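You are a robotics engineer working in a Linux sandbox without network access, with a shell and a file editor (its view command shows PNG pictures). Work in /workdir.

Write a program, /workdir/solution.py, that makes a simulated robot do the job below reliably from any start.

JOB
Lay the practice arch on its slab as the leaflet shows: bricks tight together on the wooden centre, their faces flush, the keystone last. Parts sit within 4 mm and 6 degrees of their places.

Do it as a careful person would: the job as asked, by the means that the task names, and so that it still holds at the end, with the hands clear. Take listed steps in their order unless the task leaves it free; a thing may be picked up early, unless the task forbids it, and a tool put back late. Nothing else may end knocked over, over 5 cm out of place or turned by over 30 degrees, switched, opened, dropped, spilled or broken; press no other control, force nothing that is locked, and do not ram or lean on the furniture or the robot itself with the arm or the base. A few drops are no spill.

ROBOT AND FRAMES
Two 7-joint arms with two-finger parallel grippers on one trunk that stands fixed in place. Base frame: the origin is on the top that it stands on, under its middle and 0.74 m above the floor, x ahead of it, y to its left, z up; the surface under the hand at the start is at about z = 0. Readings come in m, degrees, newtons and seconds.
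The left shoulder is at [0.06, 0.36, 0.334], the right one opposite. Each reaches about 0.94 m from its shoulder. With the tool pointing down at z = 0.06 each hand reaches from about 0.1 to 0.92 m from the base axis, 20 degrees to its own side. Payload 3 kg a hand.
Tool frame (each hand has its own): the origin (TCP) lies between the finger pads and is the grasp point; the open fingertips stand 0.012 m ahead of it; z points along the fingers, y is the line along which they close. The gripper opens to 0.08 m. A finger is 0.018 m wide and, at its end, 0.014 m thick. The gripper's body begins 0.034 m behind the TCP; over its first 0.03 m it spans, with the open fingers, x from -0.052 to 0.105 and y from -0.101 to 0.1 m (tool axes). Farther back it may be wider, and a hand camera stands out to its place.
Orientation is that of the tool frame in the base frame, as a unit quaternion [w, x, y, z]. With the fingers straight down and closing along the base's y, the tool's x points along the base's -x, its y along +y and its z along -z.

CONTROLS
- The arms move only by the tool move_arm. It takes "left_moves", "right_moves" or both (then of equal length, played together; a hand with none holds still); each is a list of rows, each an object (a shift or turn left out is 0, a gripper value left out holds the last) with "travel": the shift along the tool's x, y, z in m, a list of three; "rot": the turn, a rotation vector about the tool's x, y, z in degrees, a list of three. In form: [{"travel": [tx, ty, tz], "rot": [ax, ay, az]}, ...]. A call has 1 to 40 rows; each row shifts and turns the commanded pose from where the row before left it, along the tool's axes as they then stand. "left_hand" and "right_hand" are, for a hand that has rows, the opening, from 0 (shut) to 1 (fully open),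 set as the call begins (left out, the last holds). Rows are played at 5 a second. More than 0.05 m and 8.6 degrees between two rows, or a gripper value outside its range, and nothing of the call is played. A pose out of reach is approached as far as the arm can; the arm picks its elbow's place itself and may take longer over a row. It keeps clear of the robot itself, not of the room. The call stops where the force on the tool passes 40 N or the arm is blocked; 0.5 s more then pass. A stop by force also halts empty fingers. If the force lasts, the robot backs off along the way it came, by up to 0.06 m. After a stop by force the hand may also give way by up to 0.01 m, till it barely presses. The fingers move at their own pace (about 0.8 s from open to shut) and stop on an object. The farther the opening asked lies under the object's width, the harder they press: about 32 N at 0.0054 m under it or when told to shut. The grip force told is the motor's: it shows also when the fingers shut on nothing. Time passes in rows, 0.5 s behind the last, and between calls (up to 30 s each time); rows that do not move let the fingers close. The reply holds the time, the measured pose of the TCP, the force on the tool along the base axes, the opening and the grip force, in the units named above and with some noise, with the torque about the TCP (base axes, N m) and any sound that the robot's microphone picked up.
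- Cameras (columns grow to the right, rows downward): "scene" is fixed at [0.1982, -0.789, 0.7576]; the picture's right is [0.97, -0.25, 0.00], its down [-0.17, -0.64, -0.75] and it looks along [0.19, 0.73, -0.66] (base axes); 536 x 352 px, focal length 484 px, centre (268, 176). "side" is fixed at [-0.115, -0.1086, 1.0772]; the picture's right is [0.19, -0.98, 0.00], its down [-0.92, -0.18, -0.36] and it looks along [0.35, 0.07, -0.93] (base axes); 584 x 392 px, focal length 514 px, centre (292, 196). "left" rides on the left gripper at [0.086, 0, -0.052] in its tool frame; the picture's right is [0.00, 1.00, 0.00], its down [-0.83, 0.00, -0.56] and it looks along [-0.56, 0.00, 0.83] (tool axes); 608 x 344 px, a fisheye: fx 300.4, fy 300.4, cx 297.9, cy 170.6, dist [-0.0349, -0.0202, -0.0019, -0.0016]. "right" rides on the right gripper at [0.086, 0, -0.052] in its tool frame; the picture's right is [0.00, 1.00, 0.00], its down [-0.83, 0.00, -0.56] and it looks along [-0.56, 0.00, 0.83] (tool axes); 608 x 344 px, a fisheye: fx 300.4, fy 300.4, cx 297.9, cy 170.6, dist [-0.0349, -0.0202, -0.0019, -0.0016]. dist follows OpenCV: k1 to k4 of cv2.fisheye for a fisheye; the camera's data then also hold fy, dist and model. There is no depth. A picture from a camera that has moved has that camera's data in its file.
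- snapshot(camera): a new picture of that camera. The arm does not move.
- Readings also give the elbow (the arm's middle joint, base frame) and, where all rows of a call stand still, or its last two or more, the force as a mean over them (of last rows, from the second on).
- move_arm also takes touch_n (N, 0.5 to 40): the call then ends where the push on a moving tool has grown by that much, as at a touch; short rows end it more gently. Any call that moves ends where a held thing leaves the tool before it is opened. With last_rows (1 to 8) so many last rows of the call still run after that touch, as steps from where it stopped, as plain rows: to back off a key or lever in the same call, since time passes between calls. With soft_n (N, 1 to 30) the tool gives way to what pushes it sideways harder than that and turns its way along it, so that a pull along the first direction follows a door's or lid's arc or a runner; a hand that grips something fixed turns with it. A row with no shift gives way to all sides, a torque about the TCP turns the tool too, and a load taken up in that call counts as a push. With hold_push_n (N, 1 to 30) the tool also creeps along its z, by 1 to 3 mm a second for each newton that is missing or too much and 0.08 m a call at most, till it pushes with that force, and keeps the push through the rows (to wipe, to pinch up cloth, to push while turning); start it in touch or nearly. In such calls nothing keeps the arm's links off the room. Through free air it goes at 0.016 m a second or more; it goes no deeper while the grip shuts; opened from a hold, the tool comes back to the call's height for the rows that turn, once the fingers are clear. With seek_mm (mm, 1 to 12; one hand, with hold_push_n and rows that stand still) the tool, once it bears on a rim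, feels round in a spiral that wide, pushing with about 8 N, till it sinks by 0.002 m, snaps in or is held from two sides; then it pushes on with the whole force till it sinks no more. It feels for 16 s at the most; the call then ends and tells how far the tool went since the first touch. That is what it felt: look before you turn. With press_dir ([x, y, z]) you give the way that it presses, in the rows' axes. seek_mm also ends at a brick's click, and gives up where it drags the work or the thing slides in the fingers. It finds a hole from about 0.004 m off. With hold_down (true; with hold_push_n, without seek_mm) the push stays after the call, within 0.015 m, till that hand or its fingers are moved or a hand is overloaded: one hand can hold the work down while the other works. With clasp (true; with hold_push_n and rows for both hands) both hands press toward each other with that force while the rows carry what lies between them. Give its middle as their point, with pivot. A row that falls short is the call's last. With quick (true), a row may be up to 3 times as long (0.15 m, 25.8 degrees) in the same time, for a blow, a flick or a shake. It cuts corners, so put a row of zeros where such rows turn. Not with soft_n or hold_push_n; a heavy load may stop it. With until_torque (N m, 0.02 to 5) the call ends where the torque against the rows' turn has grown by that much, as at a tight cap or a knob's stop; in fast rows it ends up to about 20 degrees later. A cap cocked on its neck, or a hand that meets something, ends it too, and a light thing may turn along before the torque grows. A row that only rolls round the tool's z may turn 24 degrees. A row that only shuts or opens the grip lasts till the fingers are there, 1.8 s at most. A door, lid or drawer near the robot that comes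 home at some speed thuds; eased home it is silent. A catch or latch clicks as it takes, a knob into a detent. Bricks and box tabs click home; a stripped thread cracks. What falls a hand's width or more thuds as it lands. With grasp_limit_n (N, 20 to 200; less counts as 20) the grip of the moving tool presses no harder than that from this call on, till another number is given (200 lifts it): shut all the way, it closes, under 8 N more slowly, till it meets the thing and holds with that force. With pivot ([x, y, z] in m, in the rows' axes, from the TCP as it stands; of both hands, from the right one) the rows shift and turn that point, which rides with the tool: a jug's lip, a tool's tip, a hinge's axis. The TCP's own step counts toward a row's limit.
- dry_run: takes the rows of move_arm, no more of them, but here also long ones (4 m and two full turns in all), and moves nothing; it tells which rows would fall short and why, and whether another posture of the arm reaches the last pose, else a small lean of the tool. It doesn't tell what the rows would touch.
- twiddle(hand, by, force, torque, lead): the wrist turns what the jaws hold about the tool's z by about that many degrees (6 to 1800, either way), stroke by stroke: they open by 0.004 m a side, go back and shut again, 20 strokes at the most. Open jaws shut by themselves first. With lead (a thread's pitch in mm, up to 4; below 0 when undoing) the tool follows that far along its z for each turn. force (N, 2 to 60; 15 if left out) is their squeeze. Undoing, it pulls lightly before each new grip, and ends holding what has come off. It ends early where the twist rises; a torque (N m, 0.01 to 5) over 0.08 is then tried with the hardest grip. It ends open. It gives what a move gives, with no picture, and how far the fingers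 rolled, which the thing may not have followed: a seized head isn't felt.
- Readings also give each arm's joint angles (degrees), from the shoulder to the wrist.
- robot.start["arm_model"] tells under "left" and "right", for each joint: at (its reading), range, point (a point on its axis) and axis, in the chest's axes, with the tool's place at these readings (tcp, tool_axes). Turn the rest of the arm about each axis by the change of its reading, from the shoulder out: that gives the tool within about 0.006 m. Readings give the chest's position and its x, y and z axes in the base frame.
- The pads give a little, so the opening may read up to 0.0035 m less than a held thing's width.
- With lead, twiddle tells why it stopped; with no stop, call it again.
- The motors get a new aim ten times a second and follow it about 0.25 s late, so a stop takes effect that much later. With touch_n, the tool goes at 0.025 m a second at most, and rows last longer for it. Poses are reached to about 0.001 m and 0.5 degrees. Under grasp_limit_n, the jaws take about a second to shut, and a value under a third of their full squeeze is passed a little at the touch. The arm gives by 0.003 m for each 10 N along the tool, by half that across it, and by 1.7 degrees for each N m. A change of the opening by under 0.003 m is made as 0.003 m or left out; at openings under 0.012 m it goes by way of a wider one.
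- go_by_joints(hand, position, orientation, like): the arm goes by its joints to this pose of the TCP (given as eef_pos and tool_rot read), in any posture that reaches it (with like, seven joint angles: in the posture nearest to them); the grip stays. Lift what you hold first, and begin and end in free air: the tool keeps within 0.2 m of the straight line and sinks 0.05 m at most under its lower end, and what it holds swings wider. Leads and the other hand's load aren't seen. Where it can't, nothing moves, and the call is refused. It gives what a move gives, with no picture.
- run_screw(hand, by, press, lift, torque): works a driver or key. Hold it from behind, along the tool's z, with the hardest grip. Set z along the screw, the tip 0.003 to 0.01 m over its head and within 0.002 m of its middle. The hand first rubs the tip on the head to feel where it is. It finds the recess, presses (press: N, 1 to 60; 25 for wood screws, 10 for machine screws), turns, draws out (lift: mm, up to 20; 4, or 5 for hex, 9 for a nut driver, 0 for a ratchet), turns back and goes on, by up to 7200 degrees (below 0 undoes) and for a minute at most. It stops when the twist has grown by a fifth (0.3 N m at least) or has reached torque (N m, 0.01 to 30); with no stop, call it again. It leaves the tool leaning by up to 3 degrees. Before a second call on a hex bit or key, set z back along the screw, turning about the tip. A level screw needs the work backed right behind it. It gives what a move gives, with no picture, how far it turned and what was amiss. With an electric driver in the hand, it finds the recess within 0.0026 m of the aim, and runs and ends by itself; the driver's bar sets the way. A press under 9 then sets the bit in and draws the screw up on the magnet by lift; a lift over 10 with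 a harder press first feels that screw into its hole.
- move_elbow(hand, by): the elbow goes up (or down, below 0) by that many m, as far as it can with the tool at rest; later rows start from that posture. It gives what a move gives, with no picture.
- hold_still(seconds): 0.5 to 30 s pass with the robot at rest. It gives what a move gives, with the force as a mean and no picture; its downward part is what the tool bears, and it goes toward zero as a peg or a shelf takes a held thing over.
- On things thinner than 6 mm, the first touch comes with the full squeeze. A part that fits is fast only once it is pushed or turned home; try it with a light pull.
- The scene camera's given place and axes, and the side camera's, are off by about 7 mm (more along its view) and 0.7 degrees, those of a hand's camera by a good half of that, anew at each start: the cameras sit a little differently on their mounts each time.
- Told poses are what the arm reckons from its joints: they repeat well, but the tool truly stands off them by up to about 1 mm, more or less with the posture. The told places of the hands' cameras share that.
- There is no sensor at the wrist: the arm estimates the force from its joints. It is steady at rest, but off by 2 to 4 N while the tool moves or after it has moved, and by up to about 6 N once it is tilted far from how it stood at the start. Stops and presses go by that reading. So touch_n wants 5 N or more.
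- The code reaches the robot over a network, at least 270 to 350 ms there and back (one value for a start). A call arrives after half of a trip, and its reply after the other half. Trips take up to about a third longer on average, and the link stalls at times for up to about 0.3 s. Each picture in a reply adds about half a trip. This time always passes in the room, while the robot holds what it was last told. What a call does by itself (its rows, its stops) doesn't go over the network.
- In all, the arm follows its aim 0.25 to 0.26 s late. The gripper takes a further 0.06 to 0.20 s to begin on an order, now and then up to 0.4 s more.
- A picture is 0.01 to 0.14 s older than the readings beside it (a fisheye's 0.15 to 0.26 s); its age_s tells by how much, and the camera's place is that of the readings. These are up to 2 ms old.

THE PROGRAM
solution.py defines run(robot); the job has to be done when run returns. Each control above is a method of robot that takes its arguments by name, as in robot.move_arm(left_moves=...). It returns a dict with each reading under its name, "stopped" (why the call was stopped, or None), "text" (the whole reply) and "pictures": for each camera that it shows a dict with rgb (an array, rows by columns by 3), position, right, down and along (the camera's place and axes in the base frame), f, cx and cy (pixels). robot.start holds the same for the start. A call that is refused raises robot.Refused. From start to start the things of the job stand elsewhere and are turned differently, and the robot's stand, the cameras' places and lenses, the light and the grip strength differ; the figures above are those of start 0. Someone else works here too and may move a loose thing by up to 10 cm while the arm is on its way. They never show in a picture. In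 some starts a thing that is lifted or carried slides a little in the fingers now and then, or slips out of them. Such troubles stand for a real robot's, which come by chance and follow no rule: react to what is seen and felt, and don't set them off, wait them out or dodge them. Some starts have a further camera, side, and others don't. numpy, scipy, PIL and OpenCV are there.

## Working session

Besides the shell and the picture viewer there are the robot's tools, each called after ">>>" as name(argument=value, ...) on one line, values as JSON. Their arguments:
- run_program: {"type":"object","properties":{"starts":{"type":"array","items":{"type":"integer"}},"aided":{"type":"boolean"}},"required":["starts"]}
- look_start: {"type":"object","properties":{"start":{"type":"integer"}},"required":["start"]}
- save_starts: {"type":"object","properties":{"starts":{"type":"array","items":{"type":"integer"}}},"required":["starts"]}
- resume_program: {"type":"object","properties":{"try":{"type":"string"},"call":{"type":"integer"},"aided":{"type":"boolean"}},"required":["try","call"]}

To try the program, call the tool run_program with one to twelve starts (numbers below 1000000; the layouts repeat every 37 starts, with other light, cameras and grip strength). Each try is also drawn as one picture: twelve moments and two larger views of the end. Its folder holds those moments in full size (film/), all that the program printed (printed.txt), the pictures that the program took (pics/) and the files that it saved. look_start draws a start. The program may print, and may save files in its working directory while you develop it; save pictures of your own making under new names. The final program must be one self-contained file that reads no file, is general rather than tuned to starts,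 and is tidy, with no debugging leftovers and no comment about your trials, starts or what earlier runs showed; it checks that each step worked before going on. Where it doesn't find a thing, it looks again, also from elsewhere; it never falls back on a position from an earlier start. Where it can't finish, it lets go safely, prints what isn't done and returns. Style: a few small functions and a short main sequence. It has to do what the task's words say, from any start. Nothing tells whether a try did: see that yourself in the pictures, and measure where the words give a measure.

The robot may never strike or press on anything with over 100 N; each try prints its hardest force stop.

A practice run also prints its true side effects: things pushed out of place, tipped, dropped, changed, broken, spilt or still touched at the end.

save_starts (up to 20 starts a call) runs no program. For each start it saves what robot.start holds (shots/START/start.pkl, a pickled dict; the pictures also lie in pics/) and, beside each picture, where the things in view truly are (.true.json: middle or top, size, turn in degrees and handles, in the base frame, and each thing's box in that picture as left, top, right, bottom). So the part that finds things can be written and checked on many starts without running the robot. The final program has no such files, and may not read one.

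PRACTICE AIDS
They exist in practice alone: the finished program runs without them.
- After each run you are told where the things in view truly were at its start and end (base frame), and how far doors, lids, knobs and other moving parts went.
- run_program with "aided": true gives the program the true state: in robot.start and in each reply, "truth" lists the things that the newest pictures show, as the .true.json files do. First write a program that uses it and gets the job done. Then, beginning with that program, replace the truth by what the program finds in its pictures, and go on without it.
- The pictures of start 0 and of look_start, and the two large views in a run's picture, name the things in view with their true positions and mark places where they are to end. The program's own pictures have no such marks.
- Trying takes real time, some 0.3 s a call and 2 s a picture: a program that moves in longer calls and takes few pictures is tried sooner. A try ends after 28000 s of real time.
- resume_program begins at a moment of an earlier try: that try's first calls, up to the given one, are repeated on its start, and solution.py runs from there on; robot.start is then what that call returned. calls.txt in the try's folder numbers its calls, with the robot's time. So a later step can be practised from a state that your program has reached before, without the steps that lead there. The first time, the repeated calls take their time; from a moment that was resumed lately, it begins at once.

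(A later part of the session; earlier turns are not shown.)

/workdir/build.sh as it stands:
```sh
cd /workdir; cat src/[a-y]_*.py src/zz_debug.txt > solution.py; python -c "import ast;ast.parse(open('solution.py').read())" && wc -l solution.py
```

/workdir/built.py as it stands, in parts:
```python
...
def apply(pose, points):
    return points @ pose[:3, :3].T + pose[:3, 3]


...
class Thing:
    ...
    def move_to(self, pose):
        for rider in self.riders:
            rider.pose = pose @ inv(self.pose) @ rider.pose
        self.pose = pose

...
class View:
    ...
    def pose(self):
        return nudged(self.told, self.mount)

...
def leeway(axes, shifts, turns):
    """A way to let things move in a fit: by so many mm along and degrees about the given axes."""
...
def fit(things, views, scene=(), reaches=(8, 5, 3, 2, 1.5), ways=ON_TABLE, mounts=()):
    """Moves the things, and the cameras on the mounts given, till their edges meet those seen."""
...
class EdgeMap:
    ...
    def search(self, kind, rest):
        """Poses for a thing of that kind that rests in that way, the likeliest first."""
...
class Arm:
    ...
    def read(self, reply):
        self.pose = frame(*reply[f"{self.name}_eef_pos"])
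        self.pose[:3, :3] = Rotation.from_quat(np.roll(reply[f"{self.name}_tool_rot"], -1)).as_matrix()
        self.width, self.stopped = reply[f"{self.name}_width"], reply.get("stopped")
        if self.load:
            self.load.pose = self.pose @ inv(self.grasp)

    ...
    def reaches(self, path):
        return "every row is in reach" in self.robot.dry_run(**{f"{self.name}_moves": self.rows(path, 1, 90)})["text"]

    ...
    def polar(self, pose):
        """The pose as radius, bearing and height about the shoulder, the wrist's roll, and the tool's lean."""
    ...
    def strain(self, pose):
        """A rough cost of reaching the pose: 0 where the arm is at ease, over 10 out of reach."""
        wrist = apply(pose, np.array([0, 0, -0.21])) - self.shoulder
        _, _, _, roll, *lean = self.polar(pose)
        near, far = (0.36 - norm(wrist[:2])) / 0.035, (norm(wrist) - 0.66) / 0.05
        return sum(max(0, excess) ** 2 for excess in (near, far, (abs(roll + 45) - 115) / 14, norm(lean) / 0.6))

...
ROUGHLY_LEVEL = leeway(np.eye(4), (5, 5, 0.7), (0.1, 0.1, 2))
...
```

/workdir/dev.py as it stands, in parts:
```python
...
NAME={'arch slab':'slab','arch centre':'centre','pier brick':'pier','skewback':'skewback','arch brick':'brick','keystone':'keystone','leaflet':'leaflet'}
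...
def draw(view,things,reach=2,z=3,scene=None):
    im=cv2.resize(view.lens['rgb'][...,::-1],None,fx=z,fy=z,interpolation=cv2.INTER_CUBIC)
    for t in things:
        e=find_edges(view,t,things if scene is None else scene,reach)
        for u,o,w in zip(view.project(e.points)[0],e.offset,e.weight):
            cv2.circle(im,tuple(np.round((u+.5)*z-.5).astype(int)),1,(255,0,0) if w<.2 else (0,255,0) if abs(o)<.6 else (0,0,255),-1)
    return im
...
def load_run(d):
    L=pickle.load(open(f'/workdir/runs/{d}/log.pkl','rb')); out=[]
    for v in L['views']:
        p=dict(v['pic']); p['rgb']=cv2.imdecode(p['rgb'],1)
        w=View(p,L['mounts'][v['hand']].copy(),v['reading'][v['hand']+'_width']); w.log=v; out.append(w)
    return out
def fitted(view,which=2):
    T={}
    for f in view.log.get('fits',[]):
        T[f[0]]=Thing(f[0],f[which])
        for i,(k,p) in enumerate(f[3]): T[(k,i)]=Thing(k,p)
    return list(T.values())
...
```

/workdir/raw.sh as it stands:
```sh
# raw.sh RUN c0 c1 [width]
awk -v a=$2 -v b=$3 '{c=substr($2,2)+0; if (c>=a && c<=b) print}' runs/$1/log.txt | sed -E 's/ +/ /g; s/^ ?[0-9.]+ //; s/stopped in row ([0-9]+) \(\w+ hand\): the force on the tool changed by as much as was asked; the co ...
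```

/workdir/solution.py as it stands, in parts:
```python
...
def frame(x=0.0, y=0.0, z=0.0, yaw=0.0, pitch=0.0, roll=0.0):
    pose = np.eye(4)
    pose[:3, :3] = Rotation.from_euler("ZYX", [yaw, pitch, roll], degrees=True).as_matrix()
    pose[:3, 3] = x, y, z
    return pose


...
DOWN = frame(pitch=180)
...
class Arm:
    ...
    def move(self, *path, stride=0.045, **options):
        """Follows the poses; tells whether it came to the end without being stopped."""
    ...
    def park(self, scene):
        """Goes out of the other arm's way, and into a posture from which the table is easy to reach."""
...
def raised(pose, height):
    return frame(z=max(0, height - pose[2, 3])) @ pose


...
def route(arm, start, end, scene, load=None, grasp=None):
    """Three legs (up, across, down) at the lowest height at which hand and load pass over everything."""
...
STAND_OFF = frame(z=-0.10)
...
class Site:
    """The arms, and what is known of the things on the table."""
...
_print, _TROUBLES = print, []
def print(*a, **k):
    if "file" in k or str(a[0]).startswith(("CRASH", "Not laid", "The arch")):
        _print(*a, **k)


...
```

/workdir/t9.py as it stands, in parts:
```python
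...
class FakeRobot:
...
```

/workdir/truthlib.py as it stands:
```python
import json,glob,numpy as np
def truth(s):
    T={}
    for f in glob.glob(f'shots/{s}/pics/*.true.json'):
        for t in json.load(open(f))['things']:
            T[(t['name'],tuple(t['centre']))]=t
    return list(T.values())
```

View /workdir/v/a.png

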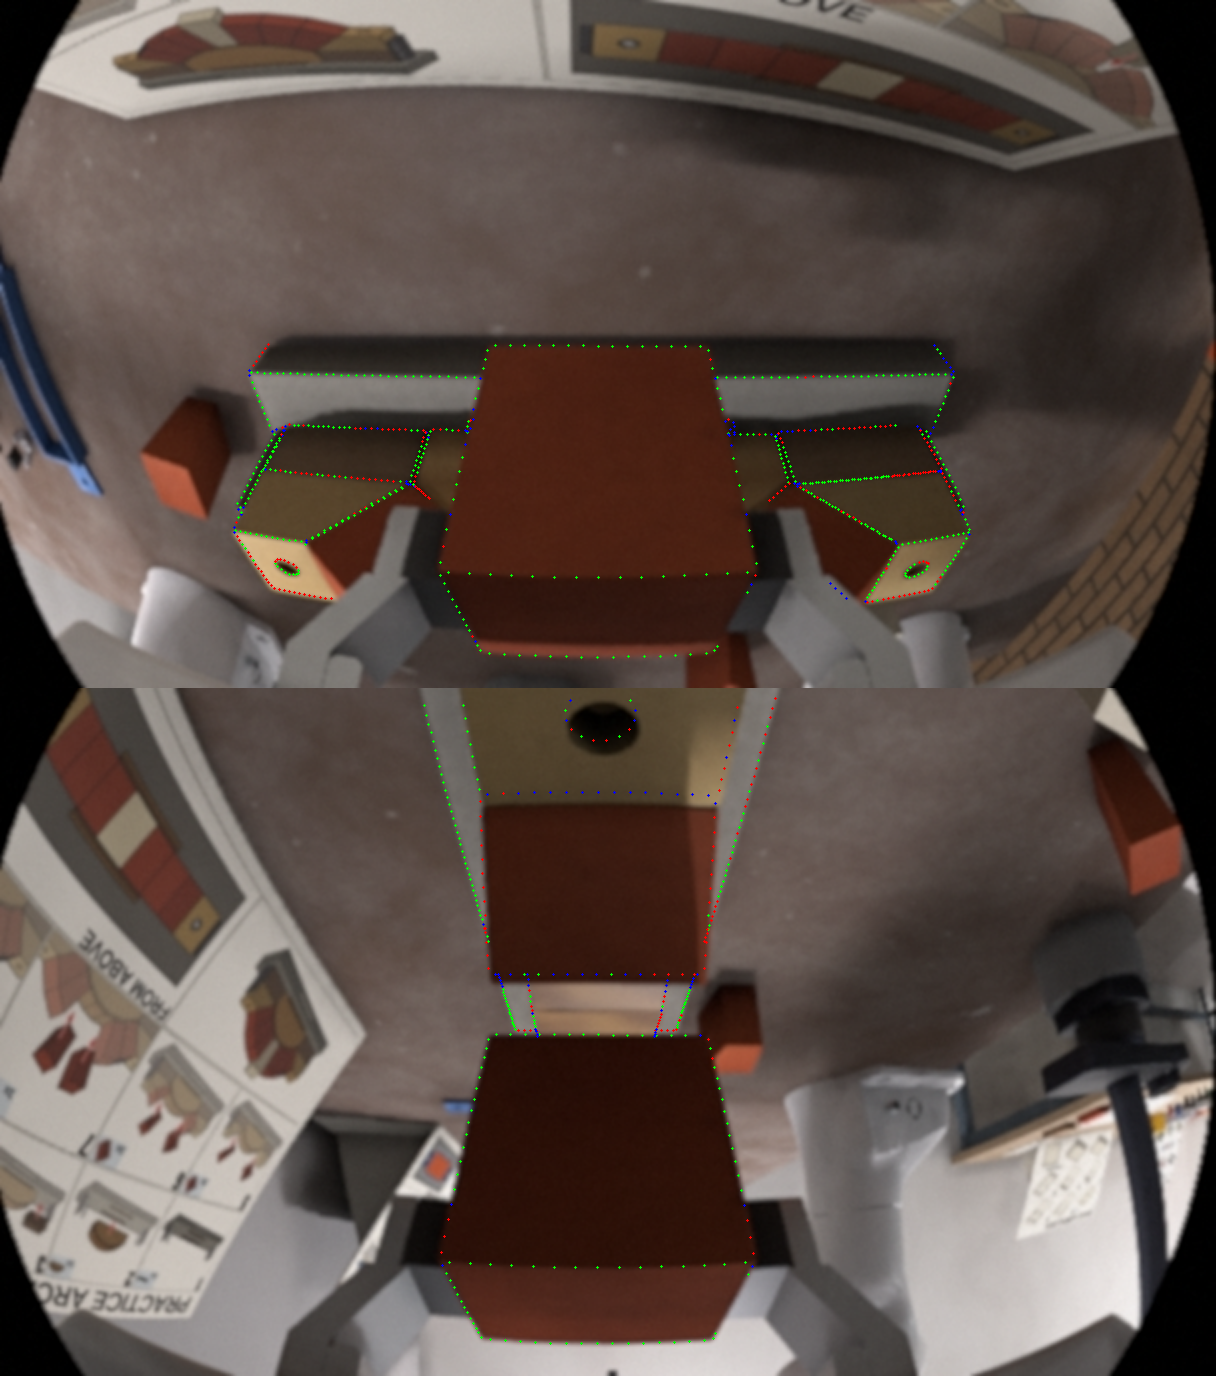

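```bash
cd /workdir && cat > t13.py <<'P'
from dev import *
import sys
def lays(run):
    V=load_run(run); log=open(f'runs/{run}/log.txt').read()
    aims=[(int(m.group(1)),m.group(2)) for m in re.finditer(r'v(\d+) AIM (\w+)',log)]
    for k in range(0,len(aims)-2):
        a,b,c=aims[k:k+3]
        if a[0]+1==b[0] and b[0]+1==c[0]:
            vs=V[a[0]:a[0]+3]
            yield a[1],a[0],vs
def setup(vs,kind):
    f=[f for f in vs[0].log['fits'] if f[0]=='slab'][0]
    slab=Thing('slab',f[2]); slab.riders=[Thing(k,p) for k,p in f[3]]; slab.move_to(f[1])
    part=Thing(kind,np.eye(4))
    for v in vs:
        p=[f for f in v.log['fits'] if f[0]==kind]
        if not p: return None
        v.carried={part:Thing(kind,p[0][2])}; part.pose=p[0][2]
    return slab,part,[slab,part,*slab.riders]
def err(slab,part,v):
    T=v.log['truth']; T=T['things'] if isinstance(T,dict) else T
    tp=min((t for t in T if NAME.get(t['name'])==part.kind),key=lambda t:norm(t['centre']-part.middle),default=None)
    ts=[t for t in T if t['name']=='arch slab']
    if not tp or not ts: return np.full(3,np.nan)
    true=np.array(tp['centre'])-ts[0]['centre']; est=part.middle-slab.middle
    return (est-true)@slab.pose[:3,:3]*1000
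if __name__=='__main__':
  R={k:[] for k in 'ABCD'}
  for run in ['013_start%d'%s for s in (1,7,24,26,28)]:
    for kind,n,vs in lays(run):
        s=setup(vs,kind)
        if not s: continue
        slab,part,scene=s; p0=slab.pose
        fit([slab],vs[:1],scene,ways=ROUGHLY_LEVEL); p1=slab.pose; R['D'].append(err(slab,part,vs[2]))
        for k,(seq,reaches,ways) in dict(A=([vs[:2],vs],(8,5,3,2,1.5),ROUGHLY_LEVEL),B=([vs[1:2],vs[1:]],(12,8,5,3,2),leeway(np.eye(4),(2,2,.7),(.1,.1,.3))),C=([vs[:2],vs],(14,8,5,3,2),ROUGHLY_LEVEL)).items():
            slab.move_to(p1)
            for q in seq: fit([slab],q,scene,reaches=reaches,ways=ways)
            R[k].append(err(slab,part,vs[2]))
        print(run[9:],n,kind[:3],vs[0].log['hand'][0],*[R[k][-1].round(1) for k in 'DAB'],sep=' ') if max(abs(R[k][-1][0]) for k in 'AB')>1.3 else 0
  for k in R: a=np.array(R[k]); print(k,len(a),np.sqrt(np.nanmean(a**2,0)),np.nanmax(abs(a),0))
P
export OMP_NUM_THREADS=1; python t13.py
```

```text
1 55 bri r [-2.4 -2.   0.3] [-1.4 -0.2  0.8] [-0.7  0.2  0.5]
1 68 bri r [-2.  -1.7  0. ] [-2.1 -0.6  0.4] [-0.3 -0.2 -0.8]
7 36 pie r [ 1.5  1.  -0. ] [ 1.3  1.  -0. ] [ 0.4  1.  -0.2]
7 73 bri l [-1.7 -0.   0.4] [-1.4  0.3  0.6] [-0.8  0.5  0.5]
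7 118 key r [1.5 0.7 0.4] [1.5 0.4 0.5] [0.7 0.4 0.3]
24 13 cen r [1.6 0.7 0.9] [1.6 0.8 0.9] [1.6 0.9 0.8]
24 26 pie r [1.8 1.  0.3] [1.9 0.9 0.3] [0.6 0.8 0.2]
24 92 bri r [ 1.3 -0.3  0. ] [ 1.3 -0.4 -0. ] [ 0.4 -0.4 -0.6]
26 53 bri l [ 2.3 -0.4  0.4] [ 1.4 -1.   0.6] [ 1.  -1.2  0.3]
26 67 bri l [ 0.3 -0.2  0.3] [ 0.7 -0.4  0.2] [ 1.4 -0.4 -0.1]
26 86 bri l [ 2.2  0.1 -1. ] [ 1.9 -0.1 -0.8] [ 1.  -0.1 -0.7]
28 13 cen l [1.4 0.5 0.6] [1.2 0.3 0.4] [1.4 0.1 0.3]
A 54 [0.9  0.74 0.61] [2.07 1.38 1.67]
B 54 [0.69 0.71 0.51] [1.62 1.86 1.16]
C 54 [0.84 0.73 0.61] [1.91 1.38 1.76]
D 54 [1.1  1.08 0.64] [2.43 2.   1.68]
```

```bash
cd /workdir && cat > exp.txt <<'P'


def run(robot):
    site = Site(robot)
    rng = np.random.default_rng(int(robot.start["left_eef_pos"][0] * 1e4) + int(robot.start["right_eef_pos"][1] * -1e6))
    for arm in site.arms:
        arm.move(raised(arm.pose, 0.38))
    for arm in site.arms:
        arm.park([])
    out, t0 = [], _time.time()
    for i in range(500):
        arm = site.arms[i % 2]
        tilt, way = 62 * rng.random() ** 1.0, rng.uniform(0, 360)
        pose = frame(rng.uniform(0, 0.6), rng.uniform(-0.45, 0.45), rng.uniform(0.02, 0.16), yaw=way) @ frame(pitch=tilt) @ frame(yaw=rng.uniform(0, 360)) @ DOWN
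        if norm(pose[:2, 3] - arm.shoulder[:2]) < 0.15 or norm(pose[:2, 3] - arm.shoulder[:2]) > 0.9:
            continue
        path = [*sum(route(arm, arm.pose, pose @ STAND_OFF, []), []), pose]
        rows = arm.rows(path, 1, 90)
        out.append((arm.name, pose, len(rows), robot.dry_run(**{f"{arm.name}_moves": rows})["text"]))
        if _time.time() - t0 > 700:
            break
    pickle.dump(out, open("dry.pkl", "wb"))
    _print(len(out), _time.time() - t0)
P
sh build.sh; cat exp.txt >> solution.py
```

```text
1195 solution.py
```

>>> run_program(starts=[0,2,3,4], aided=true)

```text
start 0: the program ran to its end; ended at 165 s after 474 calls; force stops 0; side effects: none; picture: runs/014_start0/film.png
truly, at the start (base frame, m): arch slab middle [0.328, 0.003, 0.045], turned -91.0 degrees; arch centre middle [0.43, -0.122, 0.034], turned -87.0 degrees; pier brick middle [0.589, 0.314, 0.017], turned 80.0 degrees; skewback middle [0.108, 0.225, 0.019], turned -83.0 degrees; pier brick middle [0.489, -0.279, 0.017], turned -103.0 degrees; skewback middle [0.193, -0.101, 0.019], turned -49.0 degrees; arch brick middle [0.159, 0.039, 0.028], turned -56.0 degrees; arch brick middle [0.188, 0.183, 0.028], turned 3.0 degrees; arch brick middle [0.201, 0.303, 0.028], turned 158.0 degrees; arch brick middle [0.21, -0.187, 0.028], turned 78.0 degrees; arch brick middle [0.408, -0.298, 0.028], turned 49.0 degrees; arch brick middle [0.082, -0.211, 0.028], turned 142.0 degrees; keystone middle [0.467, -0.367, 0.036], turned 94.0 degrees; leaflet middle [0.622, 0.007, 0.133], turned -88.0 degrees
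truly, at the end (base frame, m): arch slab middle [0.328, 0.003, 0.045], turned -91.0 degrees; arch centre middle [0.43, -0.122, 0.034], turned -87.0 degrees; pier brick middle [0.589, 0.314, 0.017], turned 80.0 degrees; skewback middle [0.108, 0.225, 0.019], turned -83.0 degrees; pier brick middle [0.489, -0.279, 0.017], turned -103.0 degrees; skewback middle [0.193, -0.101, 0.019], turned -49.0 degrees; arch brick middle [0.159, 0.039, 0.028], turned -56.0 degrees; arch brick middle [0.188, 0.183, 0.028], turned 3.0 degrees; arch brick middle [0.201, 0.303, 0.028], turned 158.0 degrees; arch brick middle [0.21, -0.187, 0.028], turned 78.0 degrees; arch brick middle [0.408, -0.298, 0.028], turned 49.0 degrees; arch brick middle [0.082, -0.211, 0.028], turned 142.0 degrees; keystone middle [0.467, -0.367, 0.036], turned 94.0 degrees; mould plate middle [0.352, 0.715, 0.049], turned -90.0 degrees; spacer middle [0.247, 0.575, 0.01], turned -90.0 degrees; mould wall middle [0.467, 0.59, 0.025], turned 92.0 degrees
467 390.95781350135803

start 2: the program ran to its end; ended at 175 s after 463 calls; force stops 0; side effects: none; picture: runs/014_start2/film.png
truly, at the start (base frame, m): arch slab middle [0.352, -0.032, 0.045], turned -91.0 degrees; arch centre middle [0.465, -0.028, 0.034], turned -83.0 degrees; pier brick middle [0.421, 0.258, 0.017], turned -49.0 degrees; skewback middle [0.188, 0.274, 0.019], turned 51.0 degrees; pier brick middle [0.143, -0.218, 0.017], turned 157.0 degrees; skewback middle [0.475, -0.201, 0.019], turned 26.0 degrees; arch brick middle [0.336, 0.21, 0.028], turned -15.0 degrees; arch brick middle [0.45, 0.155, 0.028], turned -9.0 degrees; arch brick middle [0.208, 0.023, 0.028], turned 110.0 degrees; arch brick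 middle [0.214, -0.072, 0.028], turned 51.0 degrees; arch brick middle [0.382, -0.445, 0.028], turned -64.0 degrees; arch brick middle [0.31, -0.364, 0.028], turned 105.0 degrees; keystone middle [0.659, -0.205, 0.036], turned -59.0 degrees; leaflet middle [0.63, 0.083, 0.133], turned -90.0 degrees; filling collar middle [0.377, 0.41, 0.01], turned 0.0 degrees; wing nut middle [0.372, 0.505, 0.012], turned -10.0 degrees
truly, at the end (base frame, m): arch slab middle [0.352, -0.032, 0.045], turned -91.0 degrees; arch centre middle [0.465, -0.028, 0.034], turned -83.0 degrees; pier brick middle [0.421, 0.258, 0.017], turned -49.0 degrees; skewback middle [0.188, 0.274, 0.019], turned 51.0 degrees; pier brick middle [0.143, -0.218, 0.017], turned 157.0 degrees; skewback middle [0.475, -0.201, 0.019], turned 26.0 degrees; arch brick middle [0.336, 0.21, 0.028], turned -15.0 degrees; arch brick middle [0.45, 0.155, 0.028], turned -9.0 degrees; arch brick middle [0.208, 0.023, 0.028], turned 110.0 degrees; arch brick middle [0.214, -0.072, 0.028], turned 51.0 degrees; arch brick middle [0.382, -0.445, 0.028], turned -64.0 degrees; arch brick middle [0.31, -0.364, 0.028], turned 105.0 degrees; keystone middle [0.659, -0.205, 0.036], turned -59.0 degrees; mould plate middle [0.352, 0.715, 0.049], turned -90.0 degrees; mould wall middle [0.459, 0.84, 0.025], turned -88.0 degrees; spacer middle [0.247, 0.575, 0.01], turned -90.0 degrees
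456 379.796409368515

start 3: the program ran to its end; ended at 171 s after 458 calls; force stops 0; side effects: none; picture: runs/014_start3/film.png
truly, at the start (base frame, m): arch slab middle [0.349, -0.433, 0.045], turned -91.0 degrees; arch centre middle [0.472, -0.532, 0.034], turned 97.0 degrees; pier brick middle [0.471, -0.177, 0.017], turned 150.0 degrees; skewback middle [0.321, -0.123, 0.019], turned -69.0 degrees; pier brick middle [0.101, -0.693, 0.017], turned -108.0 degrees; skewback middle [0.437, -0.68, 0.019], turned 15.0 degrees; arch brick middle [0.191, -0.27, 0.028], turned 69.0 degrees; arch brick middle [0.208, -0.409, 0.028], turned 149.0 degrees; arch brick middle [0.138, -0.156, 0.028], turned 23.0 degrees; arch brick middle [0.216, -0.649, 0.028], turned 177.0 degrees; arch brick middle [0.325, -0.836, 0.028], turned 47.0 degrees; arch brick middle [0.14, -0.506, 0.028], turned 160.0 degrees; keystone middle [0.412, -0.762, 0.036], turned 164.0 degrees; filling collar middle [0.377, 0.01, 0.01], turned 0.0 degrees; leaflet middle [0.625, -0.459, 0.133], turned -90.0 degrees; wing nut middle [0.372, 0.105, 0.012], turned -10.0 degrees
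truly, at the end (base frame, m): arch slab middle [0.349, -0.433, 0.045], turned -91.0 degrees; arch centre middle [0.472, -0.532, 0.034], turned 97.0 degrees; pier brick middle [0.471, -0.177, 0.017], turned 150.0 degrees; skewback middle [0.321, -0.123, 0.019], turned -69.0 degrees; pier brick middle [0.101, -0.693, 0.017], turned -108.0 degrees; skewback middle [0.437, -0.68, 0.019], turned 15.0 degrees; arch brick middle [0.191, -0.27, 0.028], turned 69.0 degrees; arch brick middle [0.208, -0.409, 0.028], turned 149.0 degrees; arch brick middle [0.138, -0.156, 0.028], turned 23.0 degrees; arch brick middle [0.216, -0.649, 0.028], turned 177.0 degrees; arch brick middle [0.325, -0.836, 0.028], turned 47.0 degrees; arch brick middle [0.14, -0.506, 0.028], turned 160.0 degrees; keystone middle [0.412, -0.762, 0.036], turned 164.0 degrees; cell cover middle [0.372, 0.618, 0.02], turned -89.0 degrees; slotted block middle [0.272, 0.575, 0.008], turned -90.0 degrees; divider middle [0.272, 0.521, 0.031], turned -90.0 degrees
452 416.90173983573914

start 4: the program ran to its end; ended at 173 s after 456 calls; force stops 0; side effects: none; picture: runs/014_start4/film.png
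truly, at the start (base frame, m): arch slab middle [0.354, -0.115, 0.045], turned -87.0 degrees; arch centre middle [0.306, -0.402, 0.034], turned -94.0 degrees; pier brick middle [0.403, 0.183, 0.017], turned -1.0 degrees; skewback middle [0.106, 0.186, 0.019], turned -114.0 degrees; pier brick middle [0.466, -0.34, 0.017], turned -180.0 degrees; skewback middle [0.206, -0.345, 0.019], turned -30.0 degrees; arch brick middle [0.217, 0.178, 0.028], turned 136.0 degrees; arch brick middle [0.193, -0.201, 0.028], turned -124.0 degrees; arch brick middle [0.521, 0.063, 0.028], turned 109.0 degrees; arch brick middle [0.218, -0.03, 0.028], turned 68.0 degrees; arch brick middle [0.482, -0.512, 0.028], turned -118.0 degrees; arch brick middle [0.153, -0.475, 0.028], turned 55.0 degrees; keystone middle [0.493, -0.243, 0.036], turned 35.0 degrees; leaflet middle [0.646, -0.224, 0.133], turned -90.0 degrees; filling collar middle [0.377, 0.31, 0.01], turned 0.0 degrees; wing nut middle [0.372, 0.405, 0.012], turned -10.0 degrees
truly, at the end (base frame, m): arch slab middle [0.354, -0.115, 0.045], turned -87.0 degrees; arch centre middle [0.306, -0.402, 0.034], turned -94.0 degrees; pier brick middle [0.403, 0.183, 0.017], turned -1.0 degrees; skewback middle [0.106, 0.186, 0.019], turned -114.0 degrees; pier brick middle [0.466, -0.34, 0.017], turned -180.0 degrees; skewback middle [0.206, -0.345, 0.019], turned -30.0 degrees; arch brick middle [0.217, 0.178, 0.028], turned 136.0 degrees; arch brick middle [0.193, -0.201, 0.028], turned -124.0 degrees; arch brick middle [0.521, 0.063, 0.028], turned 109.0 degrees; arch brick middle [0.218, -0.03, 0.028], turned 68.0 degrees; arch brick middle [0.482, -0.512, 0.028], turned -118.0 degrees; arch brick middle [0.153, -0.475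, 0.028], turned 55.0 degrees; keystone middle [0.493, -0.243, 0.036], turned 35.0 degrees; divider middle [0.272, 0.857, 0.031], turned -90.0 degrees; divider middle [0.272, 0.893, 0.031], turned -90.0 degrees; divider middle [0.272, 0.929, 0.031], turned -90.0 degrees
450 386.94708132743835
```

```bash
cd /workdir && sh build.sh && cat > t14.py <<'P'
from dev import *
from t9 import FakeRobot
arms={n:Arm(FakeRobot(0),n) for n in ('left','right')}
D=[]
for f in glob.glob('runs/014_*/dry.pkl'):
    for name,pose,n,text in pickle.load(open(f,'rb')):
        a=arms[name]; ok='every row is in reach' in text
        m=re.search(r'\(row (\d+): ([^;]*);',text); why=re.sub(r' \(1 is.*','',m.group(2)) if m else 'ok'
        last=bool(m) and str(n) in re.search(r'row ([\d, ]+)\(',text).group(1).replace(' ','').split(',')
        D.append(dict(a=a,pose=pose,ok=ok,why=why,last=last,other='another posture' in text,s=a.strain(pose)))
if __name__=='__main__':
    print(Counter((d['why'],d['last'],d['other']) for d in D).most_common(22))
    for lo,hi in [(0,.5),(.5,1.5),(1.5,3),(3,6),(6,10),(10,20),(20,1e9)]:
        q=[d for d in D if lo<=d['s']<hi]; print(lo,hi,len(q),round(np.mean([d['ok'] for d in q]),2),Counter(d['why'][-22:] for d in q if not d['ok']).most_common(3))
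    import matplotlib; matplotlib.use('Agg'); import matplotlib.pyplot as plt
    fig,ax=plt.subplots(1,3,figsize=(17,6.5))
    col=lambda w:'g' if w=='ok' else 'r' if 'body' in w else 'm' if 'other' in w else 'b' if 'stretched' in w else 'orange' if 'joint 4' in w else 'k'
    C=[col(d['why']) for d in D]
    W=np.array([apply(d['pose'],np.array([0,0,-.21]))*(1,d['a'].side,1) for d in D])
    P=np.array([d['a'].polar(d['pose']) for d in D])
    ax[0].scatter(W[:,0],W[:,1],c=C,s=9); ax[0].set_aspect(1); ax[0].grid()
    R=np.hypot(W[:,0]-.06,W[:,1]-.36)
    ax[1].scatter(R,P[:,3],c=C,s=9); ax[1].grid()
    ax[2].scatter(R,P[:,0]-R,c=C,s=9); ax[2].grid()
    plt.tight_layout(); plt.savefig('v/a.png',dpi=80)
P
python t14.py
```

```text
1195 solution.py
[(('ok', False, False), 1077), (('the arm is stretched', True, False), 173), (('the arm would meet the other arm', True, False), 160), (("the arm would meet the robot's body", True, False), 122), (("the arm would meet the robot's body", True, True), 70), (('joint 2, 4 at its end', True, True), 42), (('the arm would meet the other arm', True, True), 38), (('joint 2, 4 at its end', True, False), 31), (('joint 4 at its end', True, True), 20), (('joint 4 at its end', True, False), 16), (('the arm would meet the other arm', False, True), 15), (('the arm is stretched', False, True), 12), (("the arm would meet the robot's body", False, True), 8), (('the arm is stretched', True, True), 8), (('joint 4, 7 at its end', True, True), 7), (('joint 4 at its end', False, True), 5), (('joint 5 at its end', True, False), 4), (('joint 4, 7 at its end', True, False), 3), (("the arm would meet the robot's body", False, False), 2), (('joint 7 at its end', True, False), 2), (('joint 4 at its end', False, False), 1), (('joint 2, 7 at its end', False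, True), 1)]
0 0.5 272 0.86 [('uld meet the other arm', 27), (" meet the robot's body", 11)]
0.5 1.5 255 0.76 [('uld meet the other arm', 35), (" meet the robot's body", 24), ('joint 6 at its end', 1)]
1.5 3 321 0.74 [('uld meet the other arm', 49), (" meet the robot's body", 34), ('joint 1, 7 at its end', 1)]
3 6 246 0.68 [('uld meet the other arm', 44), (" meet the robot's body", 26), ('the arm is stretched', 5)]
6 10 187 0.58 [('the arm is stretched', 24), ('uld meet the other arm', 24), (" meet the robot's body", 15)]
10 20 284 0.4 [('the arm is stretched', 65), (" meet the robot's body", 40), ('joint 2, 4 at its end', 25)]
20 1000000000.0 260 0.08 [('the arm is stretched', 99), (" meet the robot's body", 52), ('joint 2, 4 at its end', 45)]Traceback (most recent call last):
  File "/workdir/t14.py", line 15, in <module>
    import matplotlib; matplotlib.use('Agg'); import matplotlib.pyplot as plt
    ^^^^^^^^^^^^^^^^^
ModuleNotFoundError: No module named 'matplotlib'
```

View /workdir/v/a.png

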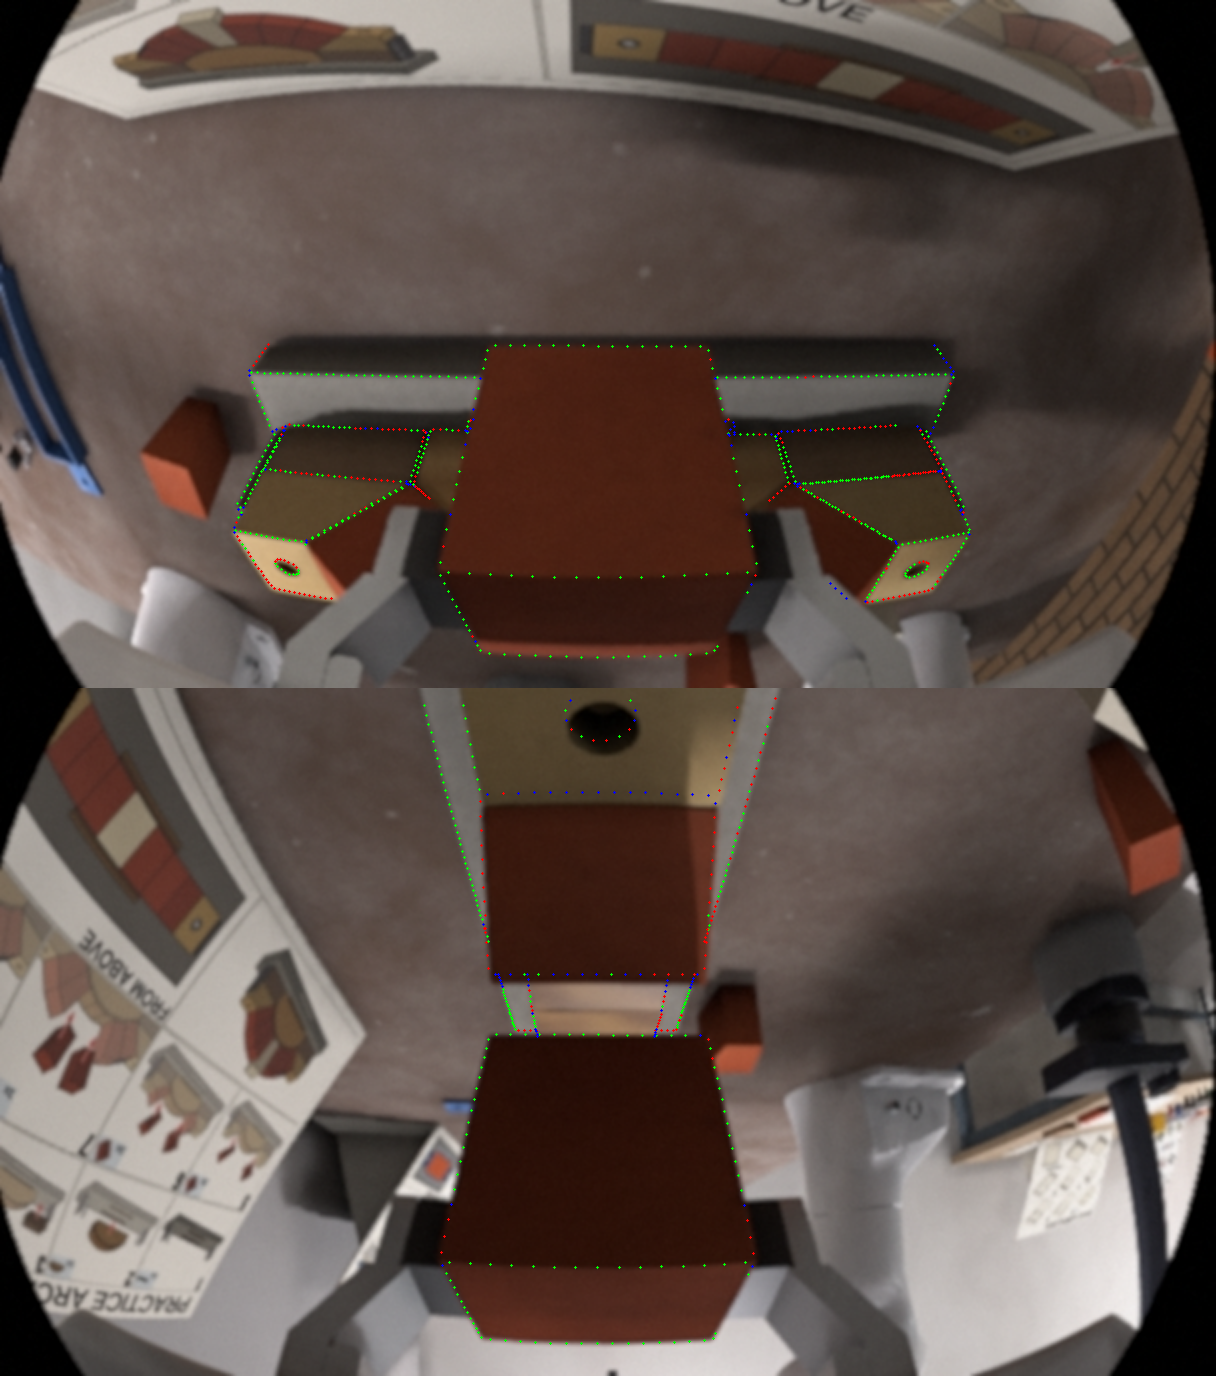

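```bash
cd /workdir && python - <<'P'
from t14 import *
col=lambda w:(0,170,0) if w=='ok' else (0,0,255) if 'body' in w else (255,0,255) if 'other' in w else (255,0,0) if 'stretched' in w else (0,160,255) if 'joint 4' in w or '2, 4' in w else (0,0,0)
def plot(X,Y,xr,yr,step,w=440,h=560):
    im=np.full((h,w,3),255,np.uint8)
    f=lambda x,y:(int((x-xr[0])/(xr[1]-xr[0])*w),int(h-(y-yr[0])/(yr[1]-yr[0])*h))
    for x in np.arange(np.ceil(xr[0]/step[0])*step[0],xr[1],step[0]): cv2.line(im,f(x,yr[0]),f(x,yr[1]),(220,)*3); cv2.putText(im,'%g'%round(x,2),(f(x,0)[0],h-3),0,.35,(0,0,0))
    for y in np.arange(np.ceil(yr[0]/step[1])*step[1],yr[1],step[1]): cv2.line(im,f(xr[0],y),f(xr[1],y),(220,)*3); cv2.putText(im,'%g'%round(y,2),(1,f(0,y)[1]),0,.35,(0,0,0))
    for x,y,d in zip(X,Y,D): cv2.circle(im,f(x,y),2,col(d['why']),-1)
    return im
W=np.array([apply(d['pose'],np.array([0,0,-.21]))*(1,d['a'].side,1) for d in D])
P=np.array([d['a'].polar(d['pose']) for d in D]); R=np.hypot(W[:,0]-.06,W[:,1]-.36)
cv2.imwrite('v/a.png',np.hstack([plot(W[:,0],W[:,1],(-.2,.78),(-.62,.62),(.1,.1)),plot(R,P[:,3],(0,1),(-230,140),(.1,45)),plot(R,P[:,0]-R,(0,1),(-.22,.22),(.1,.1))]))
P
```

```text
(no output)
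```

View /workdir/v/a.png

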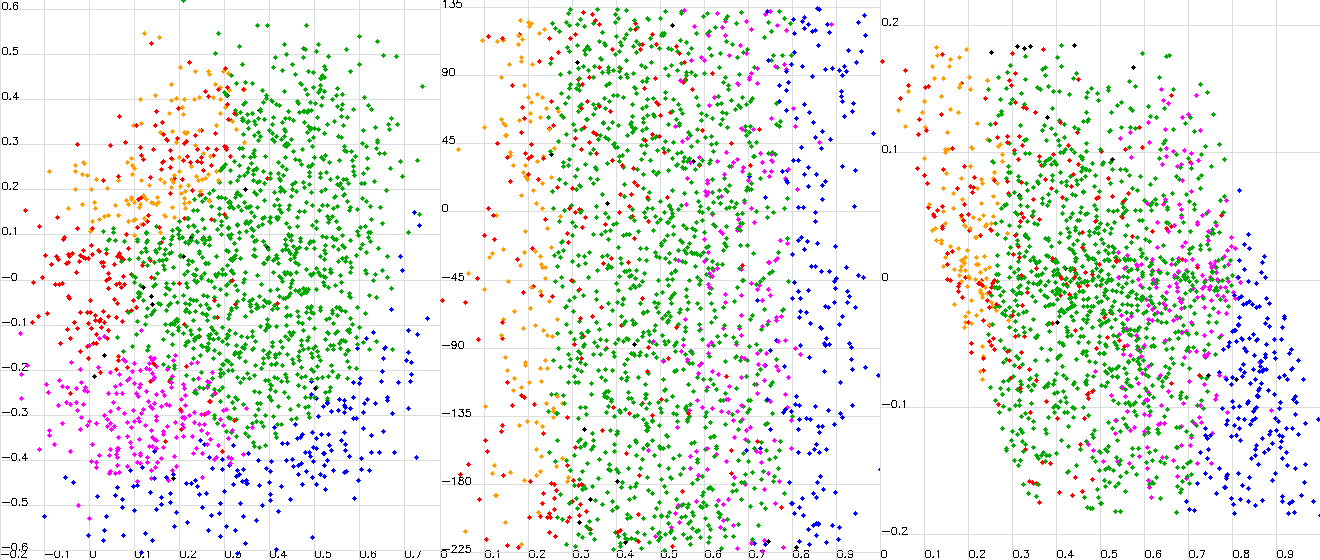

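```bash
cd /workdir && python - <<'P'
from t14 import *
from scipy.optimize import minimize
y=np.array([d['ok'] for d in D])
def pts(p): return np.array([apply(d['pose'],np.array(p,float))*(1,d['a'].side,1) for d in D])
P=np.array([d['a'].polar(d['pose']) for d in D])
def feats(zw):
    W=pts([0,0,-zw]); T=pts([0,0,-.06])
    return np.c_[norm(W[:,:2]-(.06,.36),axis=1),-norm(W-(.06,.36,.334),axis=1),norm(W[:,:2]-(.06,-.36),axis=1),norm(W[:,:2],axis=1),
      norm(T[:,:2]-(.06,.36),axis=1),norm(T[:,:2]-(.06,-.36),axis=1),norm(T[:,:2],axis=1),-abs(P[:,3]+45)/1000,-norm(P[:,4:],axis=1)/10]
for zw in (.15,.21,.27):
    F=feats(zw); n=F.shape[1]
    def prob(t): return (0.99/(1+np.exp(np.clip(-(F-t[:n])/np.exp(t[n:]),-30,30)))**1).prod(1)/.99**(n-1)
    def loss(t): p=np.clip(prob(t),1e-3,1-1e-3); return -(y*np.log(p)+(1-y)*np.log(1-p)).mean()
    r=minimize(loss,np.r_[.26,-.77,.24,.12,.15,.15,.1,-.2,-.14,np.full(n,-4.3)],method='BFGS')
    print(zw,round(r.fun,3),((prob(r.x)>.5)==y).mean().round(3),np.round(r.x[:n],3).tolist(),np.exp(r.x[n:]).round(3).tolist())
P
```

```text
0.15 0.213 0.908 [0.257, -0.787, 0.23, 0.111, -0.199, 0.172, 0.08, -1.051, -0.118] [0.014, 0.02, 0.022, 0.015, 0.013, 0.0, 0.018, 0.012, 0.01]
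0.21 0.161 0.933 [0.262, -0.785, 0.229, 0.095, -0.168, 0.174, 0.102, -0.213, -0.114] [0.009, 0.013, 0.02, 0.013, 0.013, 0.003, 0.017, 0.012, 0.006]
0.27 0.152 0.939 [0.258, -0.787, 0.216, 0.079, 0.187, 0.177, 0.115, -0.214, -0.109] [0.016, 0.011, 0.017, 0.014, 0.003, 0.004, 0.018, 0.012, 0.001]
```

```bash
cd /workdir && sh raw.sh 013_start28 521 558 150 | grep -v "dry"; python -c "
from dev import *
V=load_run('013_start28'); ims=[draw(V[n],fitted(V[n]),z=1) for n in (103,105,106,107,109,110)]
cv2.imwrite('v/a.png',np.vstack([np.hstack(ims[i:i+2]) for i in (0,2,4)]))"
```

```text
c521 v102 PLAN right brick [0.254 0.004 0.013] -> [0.43 -0.36 0. ] None cost 8.6 grasp [8. 0. 40.] lean/pitch [0. -56.] x [-0.6 0. 0.8]
c525 v103 refit brick (-0.2 1.2 -1.0 | -0.1 -0.0 -0.0) rating 0.78 n1 [0.87 0.78] [38. 61.] z 12.4
c526 v103 mv right F [-2.2, 2.4, -1.6] w 0.054 0.1 q [-55 -26 140 168 16 -24 44] 
c528 v104 refit brick (-0.3 -0.0 -0.6 | -0.1 -0.0 -0.0) rating 0.74 n1 [0.77 0.76] [45. 86.] z 12.1
c529 v104 mv right F [-3.3, 1.9, -1.7] w 0.054 0.1 q [-67 -35 147 163 9 -29 49] 
c530 v104 mv right F [-3.3, 2.3, -1.6] w 0.046 23.9 q [-67 -35 147 163 9 -29 49] 
c533 v105 truth arch brick [0.229, -0.009, 0.068] -150.0 84
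c533 v105 refit brick (1.2 1.1 0.1 | -0.5 -0.4 0.2) rating 0.71 n1 [0.78 0.72] [30. 23.] z 65.7
c538 v106 truth arch brick [0.43, -0.362, 0.079] 135.0 0
c538 v106 refit brick (-0.3 -0.0 -0.6 | -0.1 0.2 0.1) rating 0.82 n1 [0.89 0.86] [30. 23.] z 51.5
c539 v106 mv right F [-3.0, -2.0, -0.1] w 0.046 23.7 q [-40 37 25 126 14 70 22] 
c543 v107 truth arch brick [0.431, -0.361, 0.028] 135.0 0
c543 v107 refit brick (-0.8 0.7 -0.0 | -0.0 0.0 -0.4) rating 0.76 n1 [0.82 0.76] [38. 61.] z -0.0
c547 v107 PLAN right brick [0.43 -0.359 -0. ] -> [0.343 -0.083 0.082] ('brick', 2) cost 0.6 grasp [0. 0. 40.] lean/pitch [0. 8.] x [1. -0. 0.1]
c550 v108 refit brick (1.5 -2.4 -0.6 | -0.0 0.0 0.2) rating 0.79 n1 [0.89 0.78] [38. 61.] z -0.7
c551 v108 mv right F [-2.2, -0.1, -1.7] w 0.054 0.0 q [-19 7 12 161 -49 9 -94] 
c553 v109 refit brick (-0.0 -0.3 -0.6 | -0.0 0.0 -0.4) rating 0.71 n1 [0.75 0.71] [75. 122.] z -1.2
c554 v109 mv right F [-1.1, 0.0, -1.8] w 0.054 0.0 q [-16 17 5 154 -71 7 -75] 
c555 v109 mv right F [-0.8, 0.1, -1.6] w 0.046 24.3 q [-16 17 5 154 -71 7 -75] 
c558 v110 truth arch brick [0.398, -0.32, 0.016] 112.0 84
c558 v110 refit brick (-0.4 0.1 1.0 | -0.5 2.0 -0.1) rating 0.11 n8 [0.16 0.09] [30. 47.] z 51.3
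c558 v110 TROUBLE the brick is not seen in the fingers
```

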